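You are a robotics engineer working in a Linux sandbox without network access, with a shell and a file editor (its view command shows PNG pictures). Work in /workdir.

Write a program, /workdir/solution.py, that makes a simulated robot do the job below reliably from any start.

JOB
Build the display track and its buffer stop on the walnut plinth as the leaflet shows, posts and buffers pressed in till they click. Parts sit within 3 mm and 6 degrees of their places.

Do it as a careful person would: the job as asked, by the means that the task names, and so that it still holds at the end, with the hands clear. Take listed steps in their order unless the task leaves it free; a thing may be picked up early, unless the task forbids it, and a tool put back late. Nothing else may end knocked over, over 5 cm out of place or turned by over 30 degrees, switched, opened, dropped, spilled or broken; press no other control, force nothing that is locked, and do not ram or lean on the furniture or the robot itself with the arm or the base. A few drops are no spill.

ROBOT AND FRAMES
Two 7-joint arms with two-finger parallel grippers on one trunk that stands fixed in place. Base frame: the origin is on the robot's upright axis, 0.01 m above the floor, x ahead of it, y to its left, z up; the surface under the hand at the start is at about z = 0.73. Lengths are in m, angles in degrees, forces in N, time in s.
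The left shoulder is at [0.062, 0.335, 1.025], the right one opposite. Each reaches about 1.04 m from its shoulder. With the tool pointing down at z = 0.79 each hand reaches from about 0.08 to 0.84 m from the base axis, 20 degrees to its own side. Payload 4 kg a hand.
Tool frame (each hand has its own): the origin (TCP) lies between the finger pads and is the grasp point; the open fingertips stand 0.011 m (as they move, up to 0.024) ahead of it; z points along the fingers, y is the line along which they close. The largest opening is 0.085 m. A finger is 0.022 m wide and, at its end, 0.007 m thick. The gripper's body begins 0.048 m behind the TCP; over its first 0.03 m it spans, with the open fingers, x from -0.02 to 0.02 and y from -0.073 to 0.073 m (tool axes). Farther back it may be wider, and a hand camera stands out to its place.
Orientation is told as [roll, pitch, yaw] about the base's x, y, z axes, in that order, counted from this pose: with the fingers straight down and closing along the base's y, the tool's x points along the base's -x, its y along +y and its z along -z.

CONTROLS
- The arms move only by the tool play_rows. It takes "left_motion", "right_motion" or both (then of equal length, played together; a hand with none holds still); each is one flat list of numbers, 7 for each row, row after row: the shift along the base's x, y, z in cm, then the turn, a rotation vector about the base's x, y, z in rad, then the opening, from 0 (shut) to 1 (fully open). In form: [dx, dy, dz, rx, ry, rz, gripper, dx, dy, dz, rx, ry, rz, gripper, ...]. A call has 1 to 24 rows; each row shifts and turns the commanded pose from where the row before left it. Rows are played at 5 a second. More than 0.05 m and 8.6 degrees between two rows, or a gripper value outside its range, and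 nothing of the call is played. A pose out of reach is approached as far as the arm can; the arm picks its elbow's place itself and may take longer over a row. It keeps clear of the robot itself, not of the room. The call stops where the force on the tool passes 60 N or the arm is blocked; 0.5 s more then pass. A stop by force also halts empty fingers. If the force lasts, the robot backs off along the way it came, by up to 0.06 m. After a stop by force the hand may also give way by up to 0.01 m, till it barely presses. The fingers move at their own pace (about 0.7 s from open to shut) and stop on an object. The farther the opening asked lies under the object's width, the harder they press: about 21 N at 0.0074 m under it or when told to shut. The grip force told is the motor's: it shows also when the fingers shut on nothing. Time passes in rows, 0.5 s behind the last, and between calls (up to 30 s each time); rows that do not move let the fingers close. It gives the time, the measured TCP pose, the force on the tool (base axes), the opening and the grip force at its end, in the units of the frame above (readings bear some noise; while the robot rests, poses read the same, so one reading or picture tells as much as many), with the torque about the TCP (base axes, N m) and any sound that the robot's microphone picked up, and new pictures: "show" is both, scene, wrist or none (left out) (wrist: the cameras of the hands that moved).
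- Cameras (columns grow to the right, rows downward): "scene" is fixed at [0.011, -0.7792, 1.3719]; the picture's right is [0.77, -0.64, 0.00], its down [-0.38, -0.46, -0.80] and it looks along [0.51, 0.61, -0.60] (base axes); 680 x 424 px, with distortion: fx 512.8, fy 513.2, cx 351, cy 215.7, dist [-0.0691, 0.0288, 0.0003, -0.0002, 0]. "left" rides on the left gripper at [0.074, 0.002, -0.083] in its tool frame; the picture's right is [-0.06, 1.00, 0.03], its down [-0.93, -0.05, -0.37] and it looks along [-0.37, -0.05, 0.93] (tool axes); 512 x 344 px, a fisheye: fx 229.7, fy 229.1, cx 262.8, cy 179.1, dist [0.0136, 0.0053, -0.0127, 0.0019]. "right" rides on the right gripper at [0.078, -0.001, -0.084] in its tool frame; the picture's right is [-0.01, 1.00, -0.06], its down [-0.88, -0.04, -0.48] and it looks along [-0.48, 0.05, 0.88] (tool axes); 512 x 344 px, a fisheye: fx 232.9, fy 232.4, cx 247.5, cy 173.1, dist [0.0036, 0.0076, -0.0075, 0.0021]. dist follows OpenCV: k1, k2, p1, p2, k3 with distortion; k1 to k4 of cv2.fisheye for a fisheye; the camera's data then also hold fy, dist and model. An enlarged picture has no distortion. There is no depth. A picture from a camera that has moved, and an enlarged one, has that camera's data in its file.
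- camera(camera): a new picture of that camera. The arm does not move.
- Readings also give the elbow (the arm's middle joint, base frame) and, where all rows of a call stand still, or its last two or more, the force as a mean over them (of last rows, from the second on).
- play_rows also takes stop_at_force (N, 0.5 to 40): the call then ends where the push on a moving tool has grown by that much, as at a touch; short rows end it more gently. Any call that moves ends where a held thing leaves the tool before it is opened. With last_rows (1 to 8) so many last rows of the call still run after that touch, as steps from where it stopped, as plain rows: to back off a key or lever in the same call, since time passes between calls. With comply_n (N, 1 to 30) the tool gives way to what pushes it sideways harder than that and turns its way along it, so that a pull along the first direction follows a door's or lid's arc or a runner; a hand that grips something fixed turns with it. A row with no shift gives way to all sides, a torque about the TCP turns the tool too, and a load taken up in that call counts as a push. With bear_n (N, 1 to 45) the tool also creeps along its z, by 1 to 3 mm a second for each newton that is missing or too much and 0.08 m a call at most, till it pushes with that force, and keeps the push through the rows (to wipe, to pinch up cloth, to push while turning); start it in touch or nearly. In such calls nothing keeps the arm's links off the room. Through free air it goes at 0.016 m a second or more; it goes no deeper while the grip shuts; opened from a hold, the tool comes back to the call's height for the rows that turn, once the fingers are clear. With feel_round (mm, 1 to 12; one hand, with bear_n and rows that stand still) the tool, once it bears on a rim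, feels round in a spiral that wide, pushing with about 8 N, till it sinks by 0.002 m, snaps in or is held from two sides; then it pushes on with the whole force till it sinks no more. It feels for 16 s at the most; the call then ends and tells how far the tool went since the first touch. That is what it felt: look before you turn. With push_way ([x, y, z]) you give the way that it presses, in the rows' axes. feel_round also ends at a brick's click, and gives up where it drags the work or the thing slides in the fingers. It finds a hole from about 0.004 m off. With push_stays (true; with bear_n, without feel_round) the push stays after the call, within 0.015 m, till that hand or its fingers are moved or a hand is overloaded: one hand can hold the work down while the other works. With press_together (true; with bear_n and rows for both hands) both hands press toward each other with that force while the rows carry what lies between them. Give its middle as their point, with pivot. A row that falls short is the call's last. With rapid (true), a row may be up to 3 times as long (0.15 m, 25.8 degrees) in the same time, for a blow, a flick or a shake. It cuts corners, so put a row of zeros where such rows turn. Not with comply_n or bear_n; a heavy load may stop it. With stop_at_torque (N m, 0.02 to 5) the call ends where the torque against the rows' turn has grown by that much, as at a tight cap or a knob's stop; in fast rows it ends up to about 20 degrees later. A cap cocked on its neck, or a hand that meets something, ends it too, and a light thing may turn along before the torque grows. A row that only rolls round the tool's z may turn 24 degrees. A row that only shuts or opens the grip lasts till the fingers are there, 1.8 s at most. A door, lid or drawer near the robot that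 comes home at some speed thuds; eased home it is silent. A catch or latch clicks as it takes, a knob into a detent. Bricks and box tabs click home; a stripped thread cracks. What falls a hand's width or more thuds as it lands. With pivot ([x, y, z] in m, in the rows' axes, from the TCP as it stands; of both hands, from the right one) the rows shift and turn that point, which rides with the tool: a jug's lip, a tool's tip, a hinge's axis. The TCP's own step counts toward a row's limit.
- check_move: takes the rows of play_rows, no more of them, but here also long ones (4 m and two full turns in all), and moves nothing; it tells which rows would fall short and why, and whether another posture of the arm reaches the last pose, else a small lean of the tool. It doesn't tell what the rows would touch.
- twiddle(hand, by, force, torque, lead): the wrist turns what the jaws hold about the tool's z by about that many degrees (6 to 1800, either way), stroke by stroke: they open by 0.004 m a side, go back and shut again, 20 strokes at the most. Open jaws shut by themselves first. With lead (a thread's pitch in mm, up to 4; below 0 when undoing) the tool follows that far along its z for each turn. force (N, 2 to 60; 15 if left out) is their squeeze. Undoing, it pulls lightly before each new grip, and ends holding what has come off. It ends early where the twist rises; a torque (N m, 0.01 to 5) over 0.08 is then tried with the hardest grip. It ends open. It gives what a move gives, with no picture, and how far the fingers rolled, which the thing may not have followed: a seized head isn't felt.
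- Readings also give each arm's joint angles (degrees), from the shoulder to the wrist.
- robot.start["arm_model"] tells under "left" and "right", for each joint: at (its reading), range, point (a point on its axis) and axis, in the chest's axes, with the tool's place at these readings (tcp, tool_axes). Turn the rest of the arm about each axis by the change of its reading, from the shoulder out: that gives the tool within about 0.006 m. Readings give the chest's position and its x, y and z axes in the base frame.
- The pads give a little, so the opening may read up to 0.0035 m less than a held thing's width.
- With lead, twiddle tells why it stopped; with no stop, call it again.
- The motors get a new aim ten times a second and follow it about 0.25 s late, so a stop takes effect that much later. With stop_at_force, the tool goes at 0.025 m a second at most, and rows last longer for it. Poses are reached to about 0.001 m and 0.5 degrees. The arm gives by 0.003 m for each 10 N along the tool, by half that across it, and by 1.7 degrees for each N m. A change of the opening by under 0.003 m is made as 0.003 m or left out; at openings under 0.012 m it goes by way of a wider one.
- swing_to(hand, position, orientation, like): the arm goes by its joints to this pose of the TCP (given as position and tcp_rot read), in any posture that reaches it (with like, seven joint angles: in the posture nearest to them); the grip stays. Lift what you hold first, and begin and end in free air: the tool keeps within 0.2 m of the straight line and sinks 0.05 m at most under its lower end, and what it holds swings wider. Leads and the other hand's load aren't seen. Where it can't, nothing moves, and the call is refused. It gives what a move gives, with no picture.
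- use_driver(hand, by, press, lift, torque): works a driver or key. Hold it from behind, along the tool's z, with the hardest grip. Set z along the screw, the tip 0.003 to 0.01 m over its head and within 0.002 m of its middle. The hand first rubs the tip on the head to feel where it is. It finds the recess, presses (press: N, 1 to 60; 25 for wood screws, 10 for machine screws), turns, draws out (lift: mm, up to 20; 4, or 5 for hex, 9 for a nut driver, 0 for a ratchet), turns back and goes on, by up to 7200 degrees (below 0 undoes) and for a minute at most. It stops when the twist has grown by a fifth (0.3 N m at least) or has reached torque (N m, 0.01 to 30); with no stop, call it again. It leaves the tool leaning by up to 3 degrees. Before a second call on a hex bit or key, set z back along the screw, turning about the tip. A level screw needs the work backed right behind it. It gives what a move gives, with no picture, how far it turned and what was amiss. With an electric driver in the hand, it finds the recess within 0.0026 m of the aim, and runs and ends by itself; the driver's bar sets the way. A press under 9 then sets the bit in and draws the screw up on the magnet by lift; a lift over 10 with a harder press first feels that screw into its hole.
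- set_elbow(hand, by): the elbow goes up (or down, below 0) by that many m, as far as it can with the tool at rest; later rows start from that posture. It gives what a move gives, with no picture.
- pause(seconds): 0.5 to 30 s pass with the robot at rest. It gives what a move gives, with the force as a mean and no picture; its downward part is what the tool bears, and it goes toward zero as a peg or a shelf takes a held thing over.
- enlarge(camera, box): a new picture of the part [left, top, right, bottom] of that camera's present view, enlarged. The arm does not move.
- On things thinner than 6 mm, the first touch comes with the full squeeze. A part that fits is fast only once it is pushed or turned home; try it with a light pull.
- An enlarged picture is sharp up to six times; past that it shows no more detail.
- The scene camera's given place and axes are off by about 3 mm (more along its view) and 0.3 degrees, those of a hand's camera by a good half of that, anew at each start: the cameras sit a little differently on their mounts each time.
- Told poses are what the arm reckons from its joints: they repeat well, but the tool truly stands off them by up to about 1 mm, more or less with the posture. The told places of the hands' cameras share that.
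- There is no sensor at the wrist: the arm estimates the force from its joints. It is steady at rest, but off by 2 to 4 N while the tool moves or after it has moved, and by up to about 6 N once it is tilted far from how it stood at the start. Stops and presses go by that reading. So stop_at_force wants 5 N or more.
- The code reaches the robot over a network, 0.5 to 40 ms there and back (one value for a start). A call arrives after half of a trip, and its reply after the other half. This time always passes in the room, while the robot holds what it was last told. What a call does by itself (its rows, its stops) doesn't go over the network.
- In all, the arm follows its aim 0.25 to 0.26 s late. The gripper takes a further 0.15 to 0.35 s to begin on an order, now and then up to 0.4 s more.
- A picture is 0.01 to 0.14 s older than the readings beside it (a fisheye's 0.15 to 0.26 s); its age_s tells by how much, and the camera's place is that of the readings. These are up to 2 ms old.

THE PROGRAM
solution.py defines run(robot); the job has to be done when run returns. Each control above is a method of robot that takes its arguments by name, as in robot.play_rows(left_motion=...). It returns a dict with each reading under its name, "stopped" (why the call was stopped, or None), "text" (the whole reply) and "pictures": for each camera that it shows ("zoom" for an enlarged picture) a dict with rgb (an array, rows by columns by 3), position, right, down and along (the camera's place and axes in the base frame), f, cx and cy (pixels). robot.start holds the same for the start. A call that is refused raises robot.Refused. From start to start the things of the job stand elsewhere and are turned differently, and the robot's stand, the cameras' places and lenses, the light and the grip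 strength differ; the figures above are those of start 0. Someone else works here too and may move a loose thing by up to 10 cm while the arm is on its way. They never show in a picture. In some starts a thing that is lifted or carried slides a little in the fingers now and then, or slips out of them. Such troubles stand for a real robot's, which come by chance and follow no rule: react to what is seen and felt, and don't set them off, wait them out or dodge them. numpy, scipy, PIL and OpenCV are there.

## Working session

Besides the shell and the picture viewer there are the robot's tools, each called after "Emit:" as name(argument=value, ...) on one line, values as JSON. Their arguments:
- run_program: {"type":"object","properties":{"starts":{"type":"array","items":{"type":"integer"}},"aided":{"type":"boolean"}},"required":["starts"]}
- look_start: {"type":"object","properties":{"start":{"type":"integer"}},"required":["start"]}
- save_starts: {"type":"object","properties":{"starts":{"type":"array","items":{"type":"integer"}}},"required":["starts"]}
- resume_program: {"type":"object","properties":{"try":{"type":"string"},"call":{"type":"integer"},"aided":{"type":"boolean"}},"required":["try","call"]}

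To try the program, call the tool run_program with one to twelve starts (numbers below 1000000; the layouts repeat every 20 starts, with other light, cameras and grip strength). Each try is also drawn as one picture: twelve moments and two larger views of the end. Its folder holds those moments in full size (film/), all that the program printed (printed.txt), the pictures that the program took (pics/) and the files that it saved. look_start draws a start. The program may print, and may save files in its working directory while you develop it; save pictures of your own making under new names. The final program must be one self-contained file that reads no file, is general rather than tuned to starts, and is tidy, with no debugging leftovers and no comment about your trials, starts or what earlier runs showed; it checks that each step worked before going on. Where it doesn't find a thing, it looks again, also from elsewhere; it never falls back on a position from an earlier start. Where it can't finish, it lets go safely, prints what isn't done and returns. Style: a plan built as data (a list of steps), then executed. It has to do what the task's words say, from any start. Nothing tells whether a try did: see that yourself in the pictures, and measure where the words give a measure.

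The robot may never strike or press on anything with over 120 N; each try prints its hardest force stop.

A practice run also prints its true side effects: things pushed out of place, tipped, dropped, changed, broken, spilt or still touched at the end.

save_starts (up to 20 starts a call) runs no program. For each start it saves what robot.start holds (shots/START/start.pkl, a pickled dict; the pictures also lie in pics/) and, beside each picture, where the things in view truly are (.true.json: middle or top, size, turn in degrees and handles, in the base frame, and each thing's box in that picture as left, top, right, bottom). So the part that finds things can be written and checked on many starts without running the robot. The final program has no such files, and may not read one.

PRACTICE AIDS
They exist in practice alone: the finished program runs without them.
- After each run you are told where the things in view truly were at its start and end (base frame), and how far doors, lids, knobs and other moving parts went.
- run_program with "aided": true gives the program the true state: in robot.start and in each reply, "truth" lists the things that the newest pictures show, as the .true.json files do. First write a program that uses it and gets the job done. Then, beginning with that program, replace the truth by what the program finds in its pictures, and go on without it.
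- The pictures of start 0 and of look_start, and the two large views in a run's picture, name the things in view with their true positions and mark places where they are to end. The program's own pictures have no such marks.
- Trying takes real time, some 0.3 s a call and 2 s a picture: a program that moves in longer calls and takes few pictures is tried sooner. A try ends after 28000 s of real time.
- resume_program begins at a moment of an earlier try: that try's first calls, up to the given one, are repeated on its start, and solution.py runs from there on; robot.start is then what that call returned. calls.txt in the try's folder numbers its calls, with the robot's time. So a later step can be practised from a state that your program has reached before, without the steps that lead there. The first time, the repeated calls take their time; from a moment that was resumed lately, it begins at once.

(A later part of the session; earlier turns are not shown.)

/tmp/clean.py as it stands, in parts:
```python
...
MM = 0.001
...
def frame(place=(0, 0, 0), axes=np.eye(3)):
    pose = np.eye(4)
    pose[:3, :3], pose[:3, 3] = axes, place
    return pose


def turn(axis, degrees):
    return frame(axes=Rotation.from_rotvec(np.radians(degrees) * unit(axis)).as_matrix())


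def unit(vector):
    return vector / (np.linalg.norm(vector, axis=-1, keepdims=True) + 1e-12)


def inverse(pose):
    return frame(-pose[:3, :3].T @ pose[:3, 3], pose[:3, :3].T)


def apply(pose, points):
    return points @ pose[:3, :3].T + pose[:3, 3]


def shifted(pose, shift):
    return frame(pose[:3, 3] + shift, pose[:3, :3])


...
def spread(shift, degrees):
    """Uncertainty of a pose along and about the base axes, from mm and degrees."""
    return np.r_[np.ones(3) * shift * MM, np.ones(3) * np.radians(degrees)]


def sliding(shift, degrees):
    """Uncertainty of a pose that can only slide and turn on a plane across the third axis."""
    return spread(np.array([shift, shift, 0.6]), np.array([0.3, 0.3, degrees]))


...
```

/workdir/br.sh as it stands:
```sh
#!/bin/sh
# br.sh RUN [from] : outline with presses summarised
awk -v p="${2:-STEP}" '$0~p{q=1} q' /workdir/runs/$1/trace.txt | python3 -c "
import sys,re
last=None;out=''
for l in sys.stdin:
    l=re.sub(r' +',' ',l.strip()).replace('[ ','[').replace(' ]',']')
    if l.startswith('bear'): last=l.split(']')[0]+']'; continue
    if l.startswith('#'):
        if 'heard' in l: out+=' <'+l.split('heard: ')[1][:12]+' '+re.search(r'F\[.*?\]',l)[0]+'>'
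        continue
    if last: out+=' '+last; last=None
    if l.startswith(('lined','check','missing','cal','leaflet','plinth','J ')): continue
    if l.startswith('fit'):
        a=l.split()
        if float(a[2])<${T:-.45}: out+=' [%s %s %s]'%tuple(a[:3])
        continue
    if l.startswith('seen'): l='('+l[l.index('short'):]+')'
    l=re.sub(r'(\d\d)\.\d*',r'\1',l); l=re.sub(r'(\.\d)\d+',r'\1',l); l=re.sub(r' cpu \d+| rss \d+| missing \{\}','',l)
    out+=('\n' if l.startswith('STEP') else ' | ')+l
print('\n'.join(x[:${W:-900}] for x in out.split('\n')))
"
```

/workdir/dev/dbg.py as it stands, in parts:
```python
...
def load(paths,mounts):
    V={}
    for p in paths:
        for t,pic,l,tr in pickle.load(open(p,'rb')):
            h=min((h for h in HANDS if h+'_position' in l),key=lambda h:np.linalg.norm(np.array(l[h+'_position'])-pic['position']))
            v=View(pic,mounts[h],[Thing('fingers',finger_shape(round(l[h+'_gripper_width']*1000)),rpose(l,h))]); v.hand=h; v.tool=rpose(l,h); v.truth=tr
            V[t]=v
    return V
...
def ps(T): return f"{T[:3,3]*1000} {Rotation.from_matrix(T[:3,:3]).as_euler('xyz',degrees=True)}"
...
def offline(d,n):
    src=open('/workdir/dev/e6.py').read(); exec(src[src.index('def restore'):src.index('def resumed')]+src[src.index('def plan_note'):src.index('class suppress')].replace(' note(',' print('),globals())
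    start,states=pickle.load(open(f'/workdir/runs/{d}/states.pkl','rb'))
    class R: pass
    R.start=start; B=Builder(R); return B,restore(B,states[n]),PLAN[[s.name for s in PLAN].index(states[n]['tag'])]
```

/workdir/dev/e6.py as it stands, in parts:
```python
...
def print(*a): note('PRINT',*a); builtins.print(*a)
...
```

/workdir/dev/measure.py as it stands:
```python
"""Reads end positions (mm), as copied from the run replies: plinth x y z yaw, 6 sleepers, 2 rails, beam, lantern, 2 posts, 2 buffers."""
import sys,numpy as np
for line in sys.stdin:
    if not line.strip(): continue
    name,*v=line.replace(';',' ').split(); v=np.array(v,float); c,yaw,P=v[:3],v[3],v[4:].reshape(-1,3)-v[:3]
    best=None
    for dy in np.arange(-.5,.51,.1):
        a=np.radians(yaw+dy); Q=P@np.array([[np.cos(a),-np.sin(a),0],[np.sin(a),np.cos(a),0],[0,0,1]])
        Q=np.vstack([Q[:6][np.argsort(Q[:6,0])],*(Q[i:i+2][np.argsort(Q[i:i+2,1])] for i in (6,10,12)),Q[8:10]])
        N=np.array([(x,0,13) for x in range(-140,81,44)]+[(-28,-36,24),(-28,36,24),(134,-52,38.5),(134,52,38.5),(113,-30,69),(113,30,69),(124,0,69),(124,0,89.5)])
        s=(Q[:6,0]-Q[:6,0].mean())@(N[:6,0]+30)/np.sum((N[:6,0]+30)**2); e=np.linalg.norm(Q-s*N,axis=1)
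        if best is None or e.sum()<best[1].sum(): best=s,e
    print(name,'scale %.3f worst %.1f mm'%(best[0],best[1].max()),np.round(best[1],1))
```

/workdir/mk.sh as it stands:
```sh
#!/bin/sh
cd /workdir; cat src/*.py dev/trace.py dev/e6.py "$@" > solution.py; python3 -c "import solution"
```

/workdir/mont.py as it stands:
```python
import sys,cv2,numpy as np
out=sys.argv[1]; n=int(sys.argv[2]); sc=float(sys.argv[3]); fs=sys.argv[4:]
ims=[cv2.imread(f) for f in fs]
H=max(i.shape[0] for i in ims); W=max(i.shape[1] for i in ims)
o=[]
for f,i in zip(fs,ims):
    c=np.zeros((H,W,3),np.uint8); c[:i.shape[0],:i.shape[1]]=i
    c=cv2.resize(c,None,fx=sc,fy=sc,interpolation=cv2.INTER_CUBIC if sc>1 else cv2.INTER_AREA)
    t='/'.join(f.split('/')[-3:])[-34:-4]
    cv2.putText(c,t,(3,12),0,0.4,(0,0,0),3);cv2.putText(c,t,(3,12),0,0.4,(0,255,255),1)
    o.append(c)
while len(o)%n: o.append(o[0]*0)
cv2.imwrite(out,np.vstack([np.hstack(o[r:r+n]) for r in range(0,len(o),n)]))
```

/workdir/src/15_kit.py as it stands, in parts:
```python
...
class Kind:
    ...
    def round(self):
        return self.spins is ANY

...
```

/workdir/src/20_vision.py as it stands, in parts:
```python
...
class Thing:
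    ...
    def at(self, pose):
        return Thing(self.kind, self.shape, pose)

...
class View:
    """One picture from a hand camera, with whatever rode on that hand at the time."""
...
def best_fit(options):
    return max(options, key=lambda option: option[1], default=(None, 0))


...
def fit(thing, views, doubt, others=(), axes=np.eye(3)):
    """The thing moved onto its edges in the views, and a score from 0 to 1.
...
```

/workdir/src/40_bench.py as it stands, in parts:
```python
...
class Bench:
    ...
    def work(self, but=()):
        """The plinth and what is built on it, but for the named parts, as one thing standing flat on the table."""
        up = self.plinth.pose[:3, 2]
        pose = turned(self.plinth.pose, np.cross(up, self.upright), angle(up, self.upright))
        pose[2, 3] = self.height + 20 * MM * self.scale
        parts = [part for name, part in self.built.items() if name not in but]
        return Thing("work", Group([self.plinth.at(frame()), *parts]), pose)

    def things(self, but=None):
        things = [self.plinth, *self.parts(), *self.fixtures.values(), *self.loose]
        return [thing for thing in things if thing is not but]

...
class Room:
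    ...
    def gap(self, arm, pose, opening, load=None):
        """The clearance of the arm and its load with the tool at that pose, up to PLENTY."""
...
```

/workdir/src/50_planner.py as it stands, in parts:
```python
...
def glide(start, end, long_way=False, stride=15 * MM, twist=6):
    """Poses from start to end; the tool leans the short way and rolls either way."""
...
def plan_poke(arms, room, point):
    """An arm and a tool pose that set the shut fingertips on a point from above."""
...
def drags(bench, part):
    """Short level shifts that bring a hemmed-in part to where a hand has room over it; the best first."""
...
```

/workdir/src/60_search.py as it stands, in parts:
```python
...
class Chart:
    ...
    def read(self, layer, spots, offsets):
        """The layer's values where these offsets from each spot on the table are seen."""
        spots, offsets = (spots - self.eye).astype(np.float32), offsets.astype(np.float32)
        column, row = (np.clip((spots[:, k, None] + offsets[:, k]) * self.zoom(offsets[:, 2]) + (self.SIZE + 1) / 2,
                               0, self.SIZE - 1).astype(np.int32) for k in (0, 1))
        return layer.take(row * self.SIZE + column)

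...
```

View /workdir/runs/082_start203/film.png

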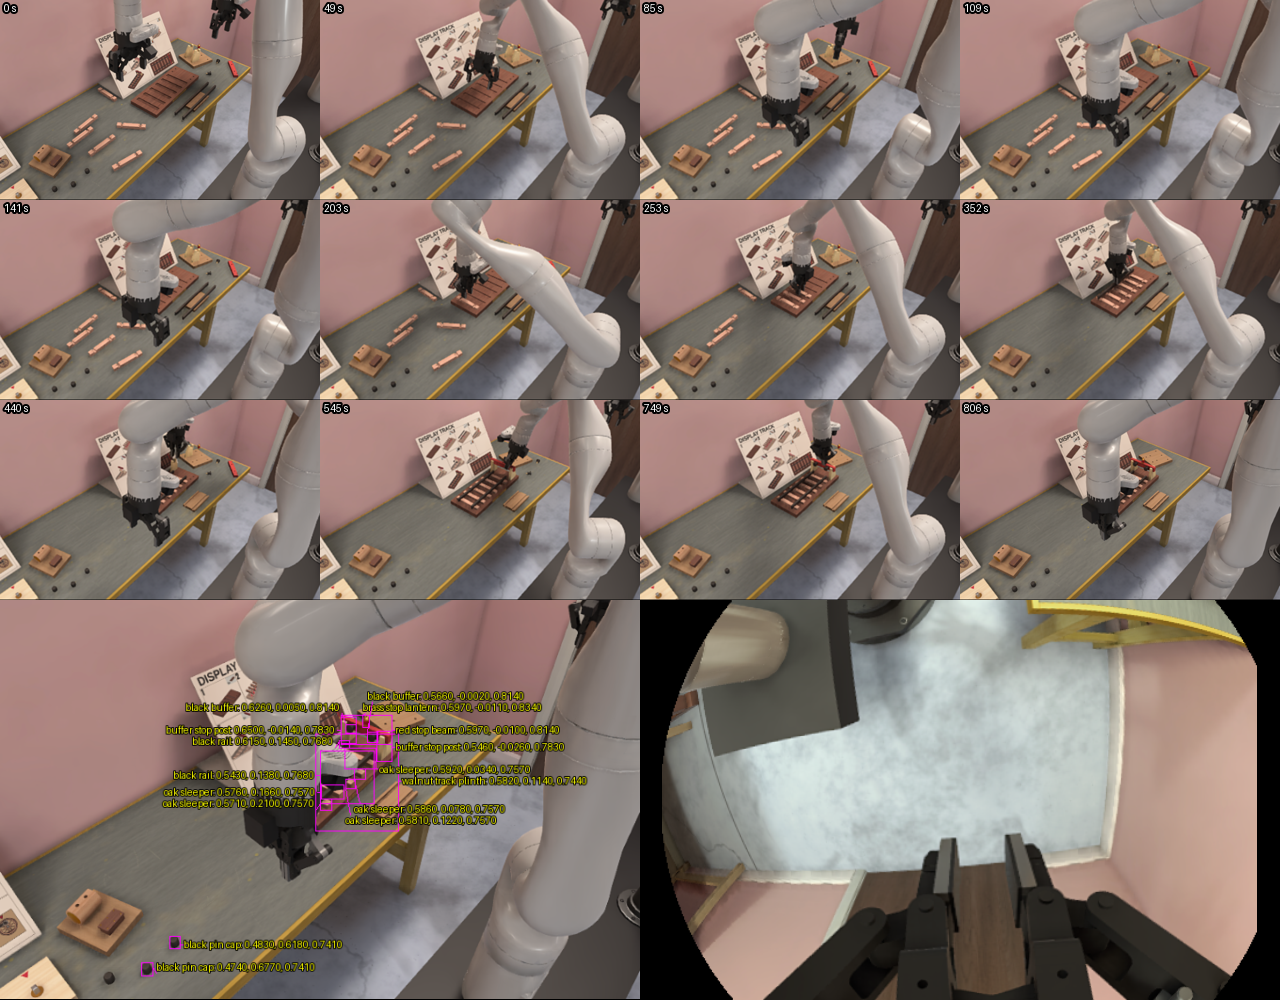

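```bash
cd /workdir; ls runs/082_start203/film | tail -5; ls runs/082_start203/pics | tail -8; ls runs/082_start203/pics | wc -l; python3 dev/measure.py <<'E'
199 495 -182 752 -104; 529 -43 766; 487 -217 766; 508 -130 766; 519 -87 766; 476 -261 766; 498 -174 766; 538 -162 777; 467 -145 777; 466 -303 822; 467 -303 843; 515 -326 792; 412 -301 792; 499 -299 822; 439 -285 822
200 501 -116 741 -98; 510 -62 754; 523 29 754; 496 -154 754; 503 -108 754; 516 -16 754; 489 -200 754; 544 -92 766; 469 -81 766; 484 -246 814; 483 -246 835; 536 -264 781; 427 -248 781; 454 -229 813; 517 -239 814
201 439 38 744 -78; 437 45 757; 446 4 757; 455 -38 757; 411 169 757; 429 86 757; 420 128 757; 400 57 767; 467 70 767; 464 -78 810; 464 -78 830; 515 -78 781; 417 -99 781; 490 -62 810; 434 -74 810
202 599 121 759 -79; 598 129 772; 606 84 772; 571 264 772; 580 219 772; 589 174 772; 615 40 772; 630 157 784; 557 142 784; 624 -5 830; 624 -5 852; 572 -25 799; 678 -5 799; 591 1 830; 652 13 830
204 650 -141 754 -96; 666 0 767; 661 -45 767; 656 -89 767; 641 -221 767; 651 -133 767; 646 -177 767; 689 -116 779; 617 -109 779; 636 -264 824; 636 -264 845; 687 -281 793; 583 -269 793; 667 -256 824; 607 -250 824
205 543 124 748 -76; 511 253 761; 562 50 761; 531 172 761; 542 131 761; 521 212 761; 552 91 761; 503 142 771; 570 158 771; 572 9 814; 572 9 833; 622 12 785; 526 -12 785; 542 13 814; 597 27 814
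206 527 60 754 -86; 521 149 766; 527 67 766; 533 -14 766; 530 26 766; 518 190 766; 524 108 766; 492 83 776; 559 89 776; 536 -55 818; 536 -54 837; 585 -61 790; 488 -68 789; 563 -42 818; 507 -46 818
E
```

```text
07_352s.png
08_440s.png
09_545s.png
10_749s.png
11_806s.png
612_zoom.json
612_zoom.png
620_zoom.json
620_zoom.png
622_zoom.json
622_zoom.png
628_zoom.json
628_zoom.png
312
199 scale 1.019 worst 2.5 mm [1.  1.3 1.1 1.3 1.2 0.8 1.3 1.2 1.5 1.5 1.9 2.5 1.9 2.4]
200 scale 1.053 worst 1.9 mm [1.9 1.2 1.6 1.1 0.9 0.9 1.6 1.4 0.6 0.9 1.2 1.5 1.4 0.7]
201 scale 0.961 worst 1.6 mm [0.8 0.6 1.1 0.8 0.6 1.  0.5 1.6 0.6 0.6 0.6 0.3 0.6 0.5]
202 scale 1.039 worst 1.4 mm [0.6 0.6 0.6 0.8 0.6 0.7 0.5 0.3 1.3 0.8 1.4 1.4 0.8 0.4]
204 scale 1.010 worst 1.8 mm [0.6 0.3 0.2 0.2 0.2 0.3 0.8 1.3 0.7 0.4 1.  1.8 1.4 1.5]
205 scale 0.950 worst 1.1 mm [0.8 0.8 0.6 1.1 0.9 0.8 0.6 0.4 0.6 0.7 0.7 0.5 0.9 0.8]
206 scale 0.931 worst 1.2 mm [0.8 0.7 0.7 0.7 0.8 0.5 0.7 0.8 0.9 0.5 1.  0.9 0.4 1.2]
```

```bash
cd /workdir && python3 - <<'E'
import cv2
im=cv2.imread('runs/082_start203/film/10_749s.png'); print(im.shape)
h,w=im.shape[:2]; cv2.imwrite('/tmp/m.png',cv2.resize(im[int(.2*h):int(.65*h),int(.33*w):int(.72*w)],None,fx=3,fy=3,interpolation=cv2.INTER_CUBIC))
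E
```

```text
(400, 640, 3)
```

View /tmp/m.png

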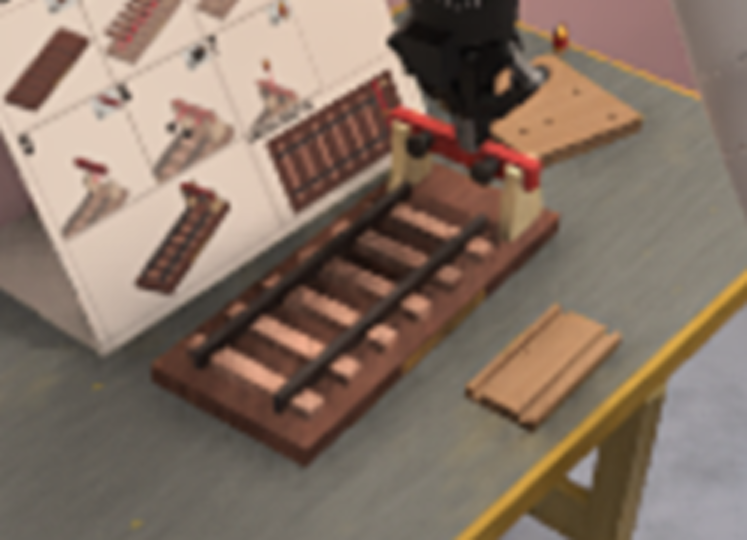

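View /workdir/runs/082_start205/film.png

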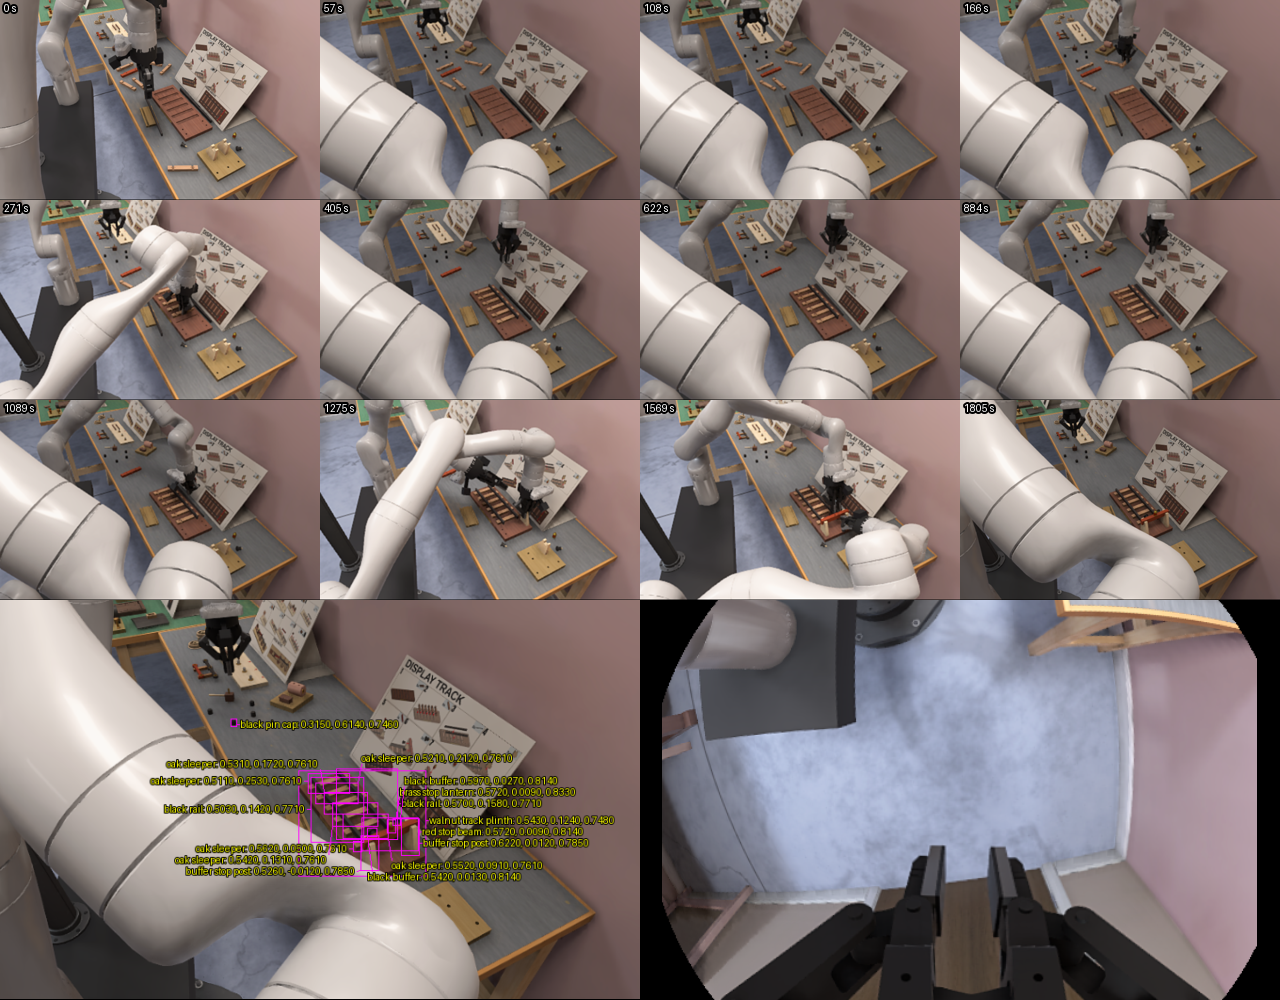

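```bash
cd /workdir && cmp solution.py dev/clean_081.py && ./mk.sh && wc -l solution.py
```

```text
2775 solution.py
```

Emit:
run_program(starts=[205,225,245])

```text
start 205: the program ran to its end; ended at 987 s after 655 calls; force stops 0; side effects: none; picture: runs/083_start205/film.png
truly, at the start (base frame, m): walnut track plinth middle [0.544, 0.127, 0.748], turned -76.0 degrees; oak sleeper middle [0.405, 0.362, 0.746], turned 25.0 degrees; oak sleeper middle [0.347, 0.36, 0.746], turned 37.0 degrees; oak sleeper middle [0.52, 0.533, 0.746], turned -125.0 degrees; oak sleeper middle [0.355, 0.537, 0.746], turned -65.0 degrees; oak sleeper middle [0.573, 0.456, 0.746], turned -45.0 degrees; oak sleeper middle [0.471, -0.16, 0.746], turned 77.0 degrees; black rail middle [0.629, 0.145, 0.747], turned 104.0 degrees; black rail middle [0.426, 0.126, 0.753], turned -86.0 degrees; red stop beam middle [0.382, 0.481, 0.745], turned -155.0 degrees; brass stop lantern middle [0.714, -0.076, 0.756], turned 102.0 degrees; buffer stop post middle [0.584, -0.14, 0.781], turned 104.0 degrees; buffer stop post middle [0.636, -0.127, 0.781], turned 105.0 degrees; black buffer middle [0.507, -0.065, 0.746], turned 6.0 degrees; black buffer middle [0.708, -0.132, 0.746], turned -50.0 degrees; walnut valve chest middle [0.486, 0.68, 0.758], turned -48.0 degrees
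truly, at the end (base frame, m): walnut track plinth middle [0.543, 0.13, 0.748], turned -76.0 degrees; oak sleeper middle [0.51, 0.259, 0.761], turned 104.0 degrees; oak sleeper middle [0.562, 0.055, 0.761], turned 104.0 degrees; oak sleeper middle [0.541, 0.137, 0.761], turned -76.0 degrees; oak sleeper middle [0.531, 0.177, 0.761], turned 104.0 degrees; oak sleeper middle [0.521, 0.218, 0.761], turned -76.0 degrees; oak sleeper middle [0.551, 0.096, 0.761], turned 104.0 degrees; black rail middle [0.503, 0.147, 0.771], turned 104.0 degrees; black rail middle [0.57, 0.164, 0.771], turned -76.0 degrees; red stop beam middle [0.571, 0.015, 0.814], turned -166.0 degrees; brass stop lantern middle [0.571, 0.015, 0.833], turned -105.0 degrees; buffer stop post middle [0.622, 0.018, 0.785], turned -76.0 degrees; buffer stop post middle [0.526, -0.006, 0.785], turned -76.0 degrees; black buffer middle [0.541, 0.019, 0.814], turned -167.0 degrees; black buffer middle [0.596, 0.033, 0.814], turned -168.0 degrees; black pin cap middle [0.315, 0.614, 0.746], turned -137.0 degrees

start 225: the program ran to its end; ended at 951 s after 676 calls; force stops 0; side effects: none; picture: runs/083_start225/film.png
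truly, at the start (base frame, m): walnut track plinth middle [0.544, 0.127, 0.748], turned -76.0 degrees; oak sleeper middle [0.405, 0.362, 0.746], turned 25.0 degrees; oak sleeper middle [0.347, 0.36, 0.746], turned 37.0 degrees; oak sleeper middle [0.52, 0.533, 0.746], turned -125.0 degrees; oak sleeper middle [0.355, 0.537, 0.746], turned -65.0 degrees; oak sleeper middle [0.573, 0.456, 0.746], turned -45.0 degrees; oak sleeper middle [0.471, -0.16, 0.746], turned 77.0 degrees; black rail middle [0.629, 0.145, 0.747], turned 104.0 degrees; black rail middle [0.426, 0.126, 0.753], turned -86.0 degrees; red stop beam middle [0.382, 0.481, 0.745], turned -155.0 degrees; brass stop lantern middle [0.714, -0.076, 0.756], turned 102.0 degrees; buffer stop post middle [0.584, -0.14, 0.781], turned 104.0 degrees; buffer stop post middle [0.636, -0.127, 0.781], turned 105.0 degrees; black buffer middle [0.508, -0.066, 0.746], turned 6.0 degrees; black buffer middle [0.715, -0.132, 0.746], turned -50.0 degrees; buffer parts holder middle [0.616, -0.159, 0.746], turned -76.0 degrees
truly, at the end (base frame, m): walnut track plinth middle [0.545, 0.128, 0.748], turned -76.0 degrees; oak sleeper middle [0.512, 0.257, 0.761], turned 104.0 degrees; oak sleeper middle [0.564, 0.054, 0.761], turned 104.0 degrees; oak sleeper middle [0.523, 0.216, 0.761], turned -76.0 degrees; oak sleeper middle [0.543, 0.135, 0.761], turned -76.0 degrees; oak sleeper middle [0.533, 0.176, 0.761], turned -76.0 degrees; oak sleeper middle [0.553, 0.095, 0.761], turned 104.0 degrees; black rail middle [0.505, 0.146, 0.771], turned 104.0 degrees; black rail middle [0.572, 0.162, 0.771], turned -76.0 degrees; red stop beam middle [0.574, 0.013, 0.814], turned -166.0 degrees; brass stop lantern middle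 [0.574, 0.013, 0.833], turned -103.0 degrees; buffer stop post middle [0.624, 0.016, 0.785], turned -76.0 degrees; buffer stop post middle [0.528, -0.008, 0.785], turned -76.0 degrees; black buffer middle [0.544, 0.017, 0.814], turned -165.0 degrees; black buffer middle [0.599, 0.031, 0.814], turned -166.0 degrees; black pin cap middle [0.315, 0.614, 0.746], turned -137.0 degrees

start 245: the program ran to its end; ended at 1067 s after 795 calls; force stops 0; side effects: none; picture: runs/083_start245/film.png
truly, at the start (base frame, m): walnut track plinth middle [0.544, 0.127, 0.748], turned -76.0 degrees; oak sleeper middle [0.405, 0.362, 0.746], turned 25.0 degrees; oak sleeper middle [0.347, 0.36, 0.746], turned 37.0 degrees; oak sleeper middle [0.52, 0.533, 0.746], turned -125.0 degrees; oak sleeper middle [0.355, 0.537, 0.746], turned -65.0 degrees; oak sleeper middle [0.573, 0.456, 0.746], turned -45.0 degrees; oak sleeper middle [0.471, -0.16, 0.746], turned 77.0 degrees; black rail middle [0.629, 0.145, 0.747], turned 104.0 degrees; black rail middle [0.426, 0.126, 0.753], turned -86.0 degrees; red stop beam middle [0.382, 0.481, 0.745], turned -155.0 degrees; brass stop lantern middle [0.714, -0.076, 0.756], turned 102.0 degrees; buffer stop post middle [0.584, -0.14, 0.781], turned 104.0 degrees; buffer stop post middle [0.636, -0.127, 0.781], turned 105.0 degrees; black buffer middle [0.499, -0.058, 0.746], turned 6.0 degrees; black buffer middle [0.697, -0.132, 0.746], turned -61.0 degrees; walnut valve chest middle [0.486, 0.68, 0.758], turned -48.0 degrees
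truly, at the end (base frame, m): walnut track plinth middle [0.544, 0.128, 0.748], turned -76.0 degrees; oak sleeper middle [0.512, 0.258, 0.761], turned 104.0 degrees; oak sleeper middle [0.562, 0.054, 0.761], turned 104.0 degrees; oak sleeper middle [0.542, 0.135, 0.761], turned -76.0 degrees; oak sleeper middle [0.532, 0.176, 0.761], turned -76.0 degrees; oak sleeper middle [0.522, 0.217, 0.761], turned -76.0 degrees; oak sleeper middle [0.552, 0.095, 0.761], turned -76.0 degrees; black rail middle [0.504, 0.145, 0.771], turned 104.0 degrees; black rail middle [0.571, 0.161, 0.771], turned -76.0 degrees; red stop beam middle [0.571, 0.013, 0.814], turned -166.0 degrees; brass stop lantern middle [0.572, 0.013, 0.833], turned -75.0 degrees; buffer stop post middle [0.622, 0.016, 0.785], turned -76.0 degrees; buffer stop post middle [0.526, -0.008, 0.785], turned -76.0 degrees; black buffer middle [0.541, 0.017, 0.814], turned -166.0 degrees; black buffer middle [0.597, 0.03, 0.814], turned -166.0 degrees; black pin cap middle [0.315, 0.614, 0.746], turned -137.0 degrees
```

```bash
cd /workdir && cp dev/clean_081.py solution.py; ./sm.sh 083 | grep -E "==|rail" | cut -c1-200; W=700 ./br.sh 083_start205 "STEP rail 2" | head -1; awk '$2>370 && $2<560 && $4!="check_move"{printf "%s:%d%s ",$1,$2,substr($4,1,1)}' runs/082_start205/calls.txt; echo; ls runs/082_start205/pics/*.png | sed 's/.*\///;s/.png//' | awk -F_ '$1>270 && $1<520{printf "%s ",$0}'; cat runs/082_start205/pics/$(ls runs/082_start205/pics | grep json | sed -n 100p) | head -c 700
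```

```text
== 083_start205 4 snaps 0 thuds 0 blocked
  rail 2@7/248: DRAG f DRAG f P (0.1 0.7)
== 083_start225 4 snaps 0 thuds 0 blocked
  rail 2@8/288: DRAG f P (0.4 0.7)
== 083_start245 4 snaps 0 thuds 0 blocked
  rail 2@7/277: DRAG f P (-0.4 0.4)

252:370p 253:370e 254:372p 255:372e 256:373p 257:374p 258:376p 259:381p 260:383p 261:385p 262:386p 264:388p 265:391p 266:391e 267:405p 269:407p 270:407e 271:408p 272:409p 273:411p 274:412p 275:414p 276:415p 277:416p 279:418p 280:420p 281:420e 283:422p 284:422c 285:422e 286:423e 287:423e 288:423e 289:423e 291:426p 292:426e 294:430p 295:430c 296:430e 297:430e 298:441p 300:444p 301:444p 302:447p 303:451p 304:452p 306:454p 307:457p 308:457c 309:457e 310:457e 311:458e 312:458e 313:458e 314:469p 316:472p 317:473p 318:476p 319:477p 320:479p 322:482p 323:485p 324:485c 325:485e 326:485e 327:485e 328:486e 329:486e 330:498p 332:500p 333:501p 334:504p 335:506p 336:507p 338:510p 339:513p 340:513c 341:513e 342:513e 343:513e 344:514e 345:514e 346:525p 348:528p 349:529p 350:531p 351:533p 352:534p 354:537p 355:540p 356:540c 357:540e 358:540e 359:540e 360:541e 361:541e 362:552p 364:554p 365:555p 366:558p 
271_zoom 272_zoom 273_zoom 278_zoom 285_zoom 287_zoom 299_zoom 304_zoom 315_zoom 318_left 319_zoom 320_zoom 321_zoom 322_zoom 323_zoom 327_zoom 330_left 331_zoom 332_zoom 344_left 345_zoom 346_zoom 347_zoom 348_zoom 349_zoom 361_left 362_zoom 363_zoom 364_zoom 365_zoom 366_zoom 378_left 379_zoom 380_zoom 381_zoom 382_zoom 383_zoom 395_left 396_zoom 397_zoom 398_zoom 399_zoom 400_zoom 412_left 413_zoom 414_zoom 415_zoom 416_zoom 417_zoom 431_zoom 434_left 435_zoom 436_zoom 437_zoom 438_zoom 450_left 451_zoom 452_zoom 453_zoom 454_zoom 455_zoom 466_left 467_zoom 468_zoom 469_zoom 470_zoom 471_zoom 483_left 484_zoom 485_zoom 486_zoom 487_zoom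 488_zoom 500_left 501_zoom 502_zoom 503_zoom 504_zoom 505_zoom 516_left 517_zoom 518_zoom 519_zoom {"position": [0.6309, 0.5105, 0.8988], "right": [0.705, -0.7041, 0.0851], "down": [-0.6823, -0.6406, 0.3524], "along": [-0.1936, -0.3064, -0.9319], "f": 670.9, "cx": 329.2, "cy": 201.0, "age_s": 0.198}
```

```bash
cd /workdir && P=runs/082_start205/pics && python3 mont.py /tmp/m.png 3 0.8 $P/304_zoom.png $P/315_zoom.png $P/318_left.png $P/330_left.png $P/331_zoom.png $P/344_left.png $P/378_left.png $P/450_left.png $P/500_left.png; awk '/STEP rail 2/{q=1} /STEP post 1/{q=0} q' runs/083_start205/trace.txt | grep -v "^  fit" | cut -c1-170 | head -34
```

```text
STEP rail 2 call 248 state 7 cpu 69 rss 326 missing {}
PLAN none ['[629.35 144.95 747.03] [ -0.17  -0.15 104.01]']
  #249 t354 l n7 d[0. 0. 0.]  -> [592.9 229.4 955.4] F[-0.5 -0.3 -0.4] w0.0 g66.0 J7 64.3 E[0.35 0.42 1.32] | 
  #251 t356 l n8 d[  37.46  -88.34 -150.78]  -> [630.2 140.8 804.3] F[0.1 0.6 1.1] w0.0 g65.9 J7 50.1 E[0.42 0.33 1.25] | 
  #252 t357 l n2 d[ 0.16  0.26 -9.68]  -> [629.9 141.3 795.2] F[0.1 0.7 1.8] w0.0 g66.3 J7 50.4 E[0.42 0.33 1.25] | 
  #253 t360 l n16 d[  0.   0. -30.] {'stop_at_force': 6} -> [630.9 141.8 779.1] F[1.5 0.2 1.3] w0.0 g65.9 J7 50.1 E[0.42 0.33 1.24] | stopped in row 12 (left hand): FORCE
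  #254 t365 l n24 d[ 22.08 -88.49  -1.5 ] {'stop_at_force': 18} -> [653.2  54.7 779. ] F[-0.8  2.6  5.1] w0.0 g76.8 J7 48.9 E[0.44 0.26 1.2 ] | 
  #255 t368 l n11 d[  8.64 -34.63   0.  ] {'stop_at_force': 18} -> [662.7  20.4 779. ] F[-1.4  3.9  5.3] w0.0 g77.1 J7 49.5 E[0.44 0.22 1.18] | 
  #256 t369 l n4 d[ 0.  0. 45.]  -> [662.2  20.2 822.7] F[-1.4 -0.3 -0.5] w0.0 g65.3 J7 50.4 E[0.43 0.22 1.2 ] | 
  #258 t372 l n10 d[ -7.38 195.89 148.79]  -> [655.3 215.8 971.5] F[ 0.1  1.1 -0.8] w0.0 g65.5 J7 67.8 E[0.39 0.39 1.28] | 
  #259 t374 l n7 d[0. 0. 0.]  -> [655.3 215.7 971.4] F[ 0.   1.1 -0.8] w85.1 g0.1 J7 67.8 E[0.39 0.39 1.28] | 
  #266 t378 l n7 d[-96.85  47.22 -61.94]  -> [558.  262.6 909.6] F[-1.1 -0.3 -0.2] w85.1 g0.0 J7 56.9 E[0.24 0.57 1.32] | 
  #271 t381 l n8 d[  20.79 -137.59   41.57]  -> [578.7 125.2 950.3] F[-0.8  0.8  0.2] w85.1 g0.0 J7 30.9 E[0.33 0.29 1.34] | 
  #276 t384 l n8 d[-54.79  46.41  18.48]  -> [524.8 171.6 970. ] F[ 0.5 -0.3 -0.7] w85.1 g0.2 J7 77.6 E[0.35 0.44 1.31] | 
J rail slot0 score 0.91 at [655.73  45.85 747.  ] up [ 0.   -0.04  1.  ] n0
FOUND state 8
PLAN none ['[655.73  45.85 747.  ] [ -2.02  -0.06 103.91]']
  #282 t407 l n7 d[0. 0. 0.]  -> [524.8 171.6 970. ] F[ 0.5 -0.3 -0.7] w0.0 g68.9 J7 77.6 E[0.35 0.44 1.31] | 
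  #284 t410 l n10 d[ 131.48 -129.73 -165.41]  -> [656.1  42.3 803.6] F[-0.3  0.4  0.2] w0.0 g69.5 J7 73.9 E[0.45 0.27 1.18] | 
  #285 t411 l n2 d[ 0.18 -0.43 -9.01]  -> [656.   42.1 794.9] F[-0.8  0.   0.9] w0.0 g69.5 J7 73.8 E[0.45 0.27 1.17] | 
  #286 t414 l n16 d[  0.   0. -30.] {'stop_at_force': 6} -> [656.   41.9 779.2] F[ 0.  -0.5 -0.4] w0.0 g69.2 J7 73.5 E[0.45 0.27 1.17] | stopped in row 13 (left hand): FO
  #287 t417 l n12 d[ -0.66 -34.99  -1.5 ] {'stop_at_force': 18} -> [656.1   7.7 778.9] F[-0.6  2.3  4.2] w0.0 g76.5 J7 73.4 E[0.45 0.23 1.15] | 
  #288 t418 l n4 d[ 0.  0. 45.]  -> [655.2   6.8 822.7] F[-0.7  1.5 -1.3] w0.0 g69.3 J7 74.7 E[0.44 0.23 1.18] | 
  #290 t421 l n11 d[ -7.91 103.6  151.93]  -> [646.8 110.5 974.5] F[ 0.6  1.5 -0.5] w0.0 g69.2 J7 25.8 E[0.39 0.34 1.29] | 
  #291 t424 l n7 d[0. 0. 0.]  -> [646.8 110.4 974.3] F[ 0.7  1.5 -0.5] w85.1 g0.0 J7 25.8 E[0.39 0.34 1.29] | 
J rail slot0 score 0.47 at [660.14  22.53 742.4 ] up [0. 1. 0.] n0
  #300 t428 l n7 d[-57.57 -93.28 -70.44]  -> [589.4  16.4 904.2] F[-0.2  0.3 -0.2] w85.1 g0.1 J7 -4.5 E[0.34 0.19 1.3 ] | 
J rail slot2 score 0.68 at [656.71  18.1  747.23] up [-0.01 -0.03  1.  ] n0
FOUND state 9
PLAN rail at [656.71  18.1  747.23] up [-0.01 -0.03  1.  ] left lean 2 c65 -> left lean 0 c47  
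  #302 t434 l n6 d[0. 0. 0.]  -> [589.4  16.5 904.3] F[-0.2  0.3 -0.1] w12.5 g0.3 J7 -4.4 E[0.34 0.19 1.3 ] | 
  #304 t436 l n6 d[ 75.1  -39.17 -82.82]  -> [664.8 -22.4 821. ] F[ 0.  -0.1 -0.2] w12.5 g0.0 J7 32.3 E[0.43 0.2  1.17] | 
  #306 t437 l n2 d[  0.72  -0.15 -15.33]  -> [665.2 -23.1 805.9] F[ 0.1  0.8 -1.1] w12.5 g0.1 J7 32.3 E[0.43 0.19 1.16] | 
  #307 t438 l n1 d[  0.87   0.5  -29.74] {'stop_at_force': 8} -> [666.5 -22.1 776.4] F[-0.3 -0.6 -0.4] w12.5 g0.1 J7 31.9 E[0.44 0.19 1.15] | 
```

View /tmp/m.png

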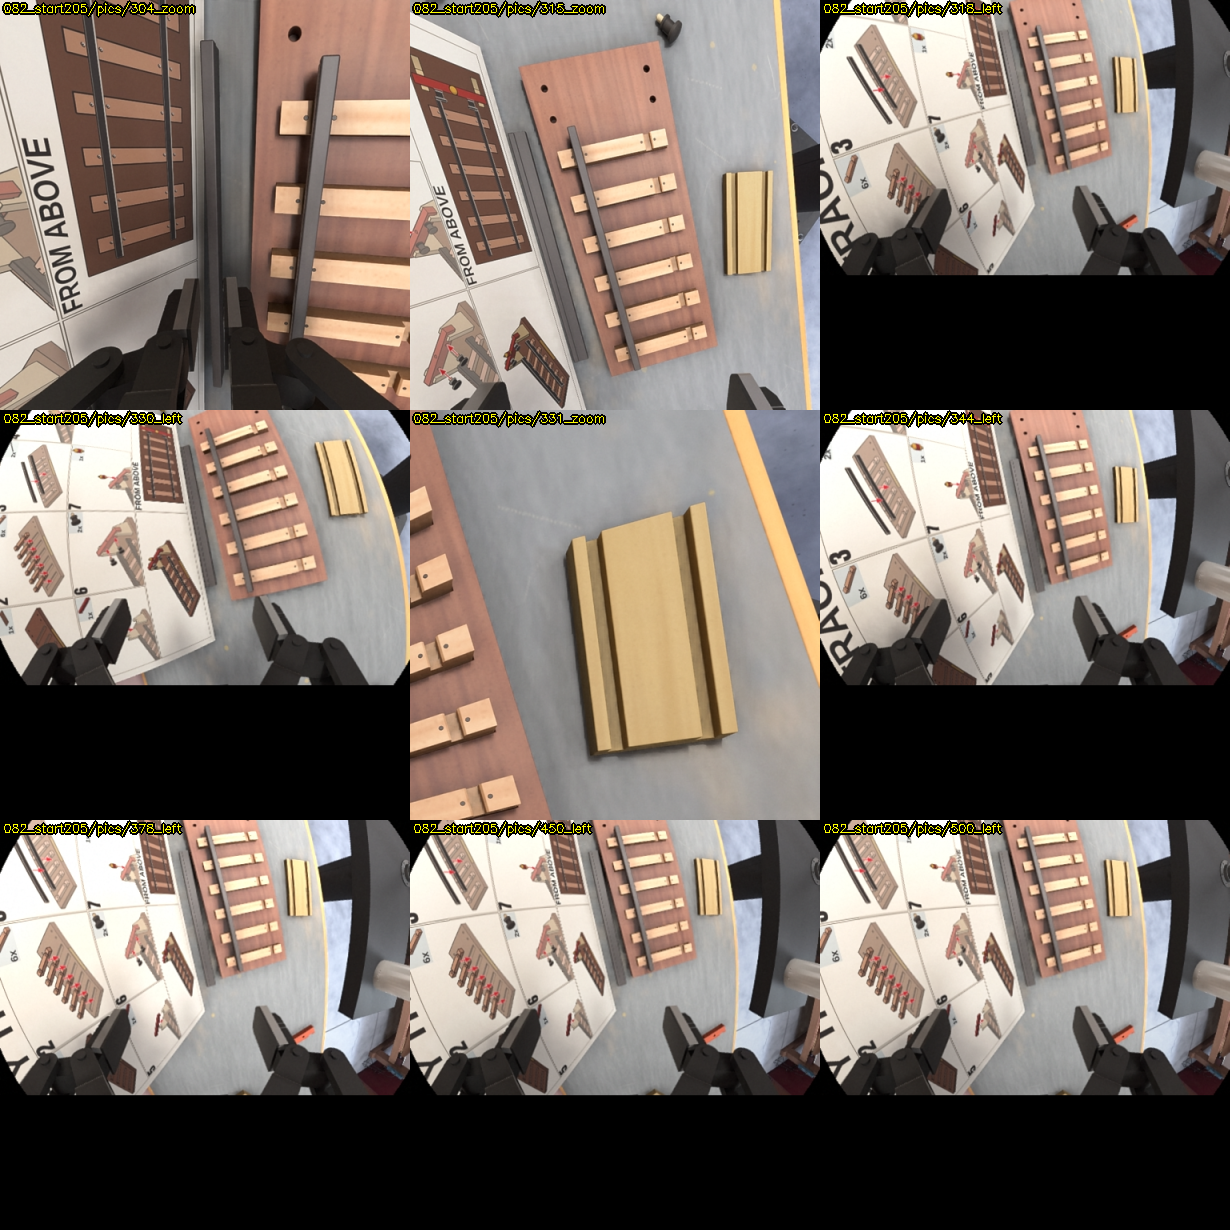

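```bash
cd /workdir && export OMP_NUM_THREADS=1; cat > /tmp/r205.py <<'E'
exec(open('dev/dbg.py').read())
import json,builtins
P=builtins.print
B,bench,step=offline('083_start205',7)
arm=B.arms[0]
def V(n):
    f=f'runs/082_start205/pics/{n}'; p=json.load(open(f+'.json')); p['rgb']=cv2.imread(f+'.png')[:,:,::-1].copy()
    return View(p,arm.mount,[])
rail=[p for p in bench.loose if p.kind=='rail'][0]
w,s=fit(bench.work(),[V('431_zoom')],sliding(6,2),bench.loose); P('work',s,ps(w.pose),ps(bench.plinth.pose)); bench.plinth.pose=w.pose
cases={}
for n in ('323_zoom','349_zoom','366_zoom','383_zoom','455_zoom'):
    v=V(n)
    r,s=best_fit(fit(rail.at(rail.pose@frame((dx*MM,0,0))),[v],spread(np.array([8,6,1]),2),bench.things(but=rail),rail.pose[:3,:3]) for dx in range(-30,50,12))
    cases[n]=r.pose
    P(n,round(s,2),ps(r.pose),'in plinth',ps(inverse(bench.plinth.pose)@r.pose))
pickle.dump((cases,bench.plinth.pose),open('/tmp/c205.pkl','wb'))
for n,pose in cases.items():
    rail.pose=pose; sh=drags(bench,rail); shift=sh[0]
    skin=apply(rail.pose,rail.shape.skin(2*MM)); aside=np.linalg.norm((skin-rail.middle-4*MM*unit(shift))[:,:2],axis=1)
    a,tool=plan_poke(B.arms,bench.room(),skin[np.argmax(skin[:,2]-.5*aside)])
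    start,room=shifted(tool,-2*MM*Z),bench.room(but=rail)
    P(n,[np.round(x[:2]*1000) for x in sh[:4]],a.hand,ps(tool),np.round([room.gap(a,p,0)*1000 for p in glide(start,shifted(start,shift),stride=4*MM)],1))
P('leaflet',ps(inverse(bench.plinth.pose)@bench.fixtures['leaflet'].pose))
E
python3 /tmp/r205.py
```

```text
work 0.8243434235962739 [543.38 126.95 757.33] [  0.07   0.07 -76.01] [544.86 128.18 757.46] [  0.    -0.14 -75.89]
323_zoom 0.28 [616.05 161.74 747.13] [ -1.06  -0.09 103.61] in plinth [-16.18  78.91 -10.32] [ -0.98  -0.02 179.62]
349_zoom 0.44 [620.04 191.63 747.28] [  0.7   -0.29 101.66] in plinth [-44.21  90.02 -10.22] [  0.77  -0.22 177.66]
366_zoom 0.43 [619.66 192.32 747.32] [  0.08  -0.35 101.66] in plinth [-44.97  89.82 -10.18] [  0.15  -0.28 177.67]
383_zoom 0.43 [619.84 192.19 747.33] [  0.12  -0.29 101.69] in plinth [-44.8   89.96 -10.17] [  0.19  -0.21 177.69]
455_zoom 0.43 [620.21 192.07 747.29] [  0.11  -0.33 101.71] in plinth [-44.59  90.29 -10.21] [  0.18  -0.25 177.71]
323_zoom [array([  53., -219.]), array([-38., 156.])] left [616.89 157.83 779.72] [180.   0. -75.] [2.3 2.3 2.3 2.3 2.3 2.3 2.3 2.3 2.3 2.3 2.3 2.3 2.3 2.3 2.3 2.3 2.3 2.3 2.3 2.3 2.4 2.4 2.4 2.4 2.4 2.4 2.4 2.4 2.4 2.4 2.4 2.4 2.4 2.4 2.4 2.4 2.4 2.4 2.4 2.4 2.5 2.5
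 2.5 2.5 2.5 2.5 3.7 4.6 7.  6.9 6.9 7.  7.1 7.4 7.2 7.3 7.4]
349_zoom [array([  52., -250.])] left [620.84 187.68 779.86] [-180.    0.  -90.] [ 3.6  3.6  3.6  3.6  3.6  3.6  3.6  3.6  3.6  3.6  3.6  3.6  3.6  3.5  3.5  3.5  3.5  3.5  3.5  3.5  3.5  3.5  3.5  3.5  3.5  3.5  3.5  3.5  3.5  3.3  3.2  3.   2.8
  2.7  2.5  2.5  2.5  2.6  2.6  2.6  2.6  2.6  2.6  2.6  2.6  2.6  2.6  2.6  2.6  2.6  2.6  2.6  2.6  3.3  3.3  3.3  3.3  3.3  3.3  4.6  7.2  9.7 11.2  9.4]
366_zoom [array([  52., -250.])] left [620.55 188.38 779.9 ] [-180.    0.  -90.] [ 3.8  3.8  3.7  3.7  3.7  3.7  3.7  3.7  3.7  3.7  3.7  3.7  3.7  3.7  3.7  3.7  3.7  3.7  3.7  3.7  3.7  3.6  3.6  3.6  3.6  3.6  3.6  3.5  3.4  3.2  3.1  2.9  2.7
  2.6  2.6  2.6  2.6  2.6  2.6  2.6  2.6  2.6  2.6  2.6  2.6  2.6  2.6  2.6  2.6  2.6  2.6  2.7  2.7  3.2  3.5  3.5  3.5  3.5  3.5  4.6  6.4  9.1 11.1 10.2]
383_zoom [array([  52., -250.])] left [620.73 188.26 779.92] [-180.    0.  -90.] [ 3.6  3.6  3.6  3.6  3.6  3.6  3.6  3.6  3.6  3.6  3.6  3.6  3.5  3.5  3.5  3.5  3.5  3.5  3.5  3.5  3.5  3.5  3.5  3.5  3.5  3.5  3.4  3.4  3.4  3.4  3.3  3.1  2.9
  2.8  2.6  2.6  2.6  2.6  2.6  2.6  2.6  2.6  2.6  2.6  2.6  2.6  2.6  2.6  2.7  2.7  2.7  2.7  2.7  3.3  3.3  3.2  3.2  3.2  3.2  4.5  6.6  9.3 11.1 10. ]
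455_zoom [array([  52., -250.])] left [621.1  188.13 779.87] [-180.    0.  -90.] [ 3.3  3.3  3.3  3.3  3.3  3.3  3.3  3.3  3.2  3.2  3.2  3.2  3.2  3.2  3.2  3.2  3.2  3.2  3.2  3.2  3.1  3.1  3.1  3.1  3.1  3.1  3.1  3.1  3.1  3.1  3.1  3.1  3.1
  3.   3.   2.8  2.7  2.6  2.6  2.6  2.6  2.6  2.6  2.6  2.6  2.6  2.6  2.6  2.6  2.6  2.6  2.6  2.8  2.9  2.9  2.9  2.9  2.9  2.8  4.1  6.8  9.2 10.7  9.8]
leaflet [-16.15 104.46 -18.88] [-0.08  0.07 87.58]
```

```bash
cd /workdir && cat > solution.py <<'E'
def run(robot):
    r = robot.start
    print(r["left_position"], r["left_tcp_rot"], r["left_contact_force"], r.get("stopped"))
    robot.camera(camera="left")
E
export OMP_NUM_THREADS=1; cat > /tmp/r205b.py <<'E'
exec(open('dev/dbg.py').read())
import builtins
P=builtins.print
B,bench,step=offline('083_start205',7)
cases,bench.plinth.pose=pickle.load(open('/tmp/c205.pkl','rb'))
rail=[p for p in bench.loose if p.kind=='rail'][0]; L=bench.fixtures['leaflet']; L0=L.pose.copy()
for n in ('323_zoom','383_zoom'):
  rail.pose=cases[n]
  for d,yaw in itertools.product((0,-3,-6),(-1,0,1)):
    L.pose=L0@frame((d*MM,0,0))@turn(Z,yaw)
    P(n,d,yaw,[np.round(x[:2]*1000) for x in drags(bench,rail)[:4]])
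E
python3 /tmp/r205b.py
```

```text
323_zoom 0 -1 [array([  53., -219.]), array([-38., 156.])]
323_zoom 0 0 [array([  53., -219.]), array([-38., 156.])]
323_zoom 0 1 [array([  53., -219.]), array([-38., 156.])]
323_zoom -3 -1 [array([-38., 156.]), array([ 0., 15.])]
323_zoom -3 0 [array([  53., -219.]), array([-38., 156.])]
323_zoom -3 1 [array([  53., -219.]), array([-38., 156.])]
323_zoom -6 -1 [array([-38., 156.])]
323_zoom -6 0 [array([-38., 156.]), array([  52., -214.])]
323_zoom -6 1 [array([  53., -219.])]
383_zoom 0 -1 [array([-9., 18.]), array([-5., -1.]), array([-3., -9.]), array([-7.,  7.])]
383_zoom 0 0 [array([  52., -250.])]
383_zoom 0 1 [array([  51., -245.])]
383_zoom -3 -1 [array([-40., 191.]), array([-11.,  22.]), array([-8.,  5.]), array([ -1., -25.])]
383_zoom -3 0 [array([-40., 191.]), array([-8.,  5.]), array([ -1., -25.]), array([  51., -245.])]
383_zoom -3 1 [array([  51., -245.])]
383_zoom -6 -1 [array([-40., 191.]), array([-13.,  27.]), array([ -5., -14.]), array([-10.,  11.])]
383_zoom -6 0 [array([-46., 220.]), array([ -5., -14.]), array([ -2., -30.]), array([-9.,  3.])]
383_zoom -6 1 [array([  51., -245.]), array([-46., 220.]), array([ -2., -30.]), array([-9.,  3.])]
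```

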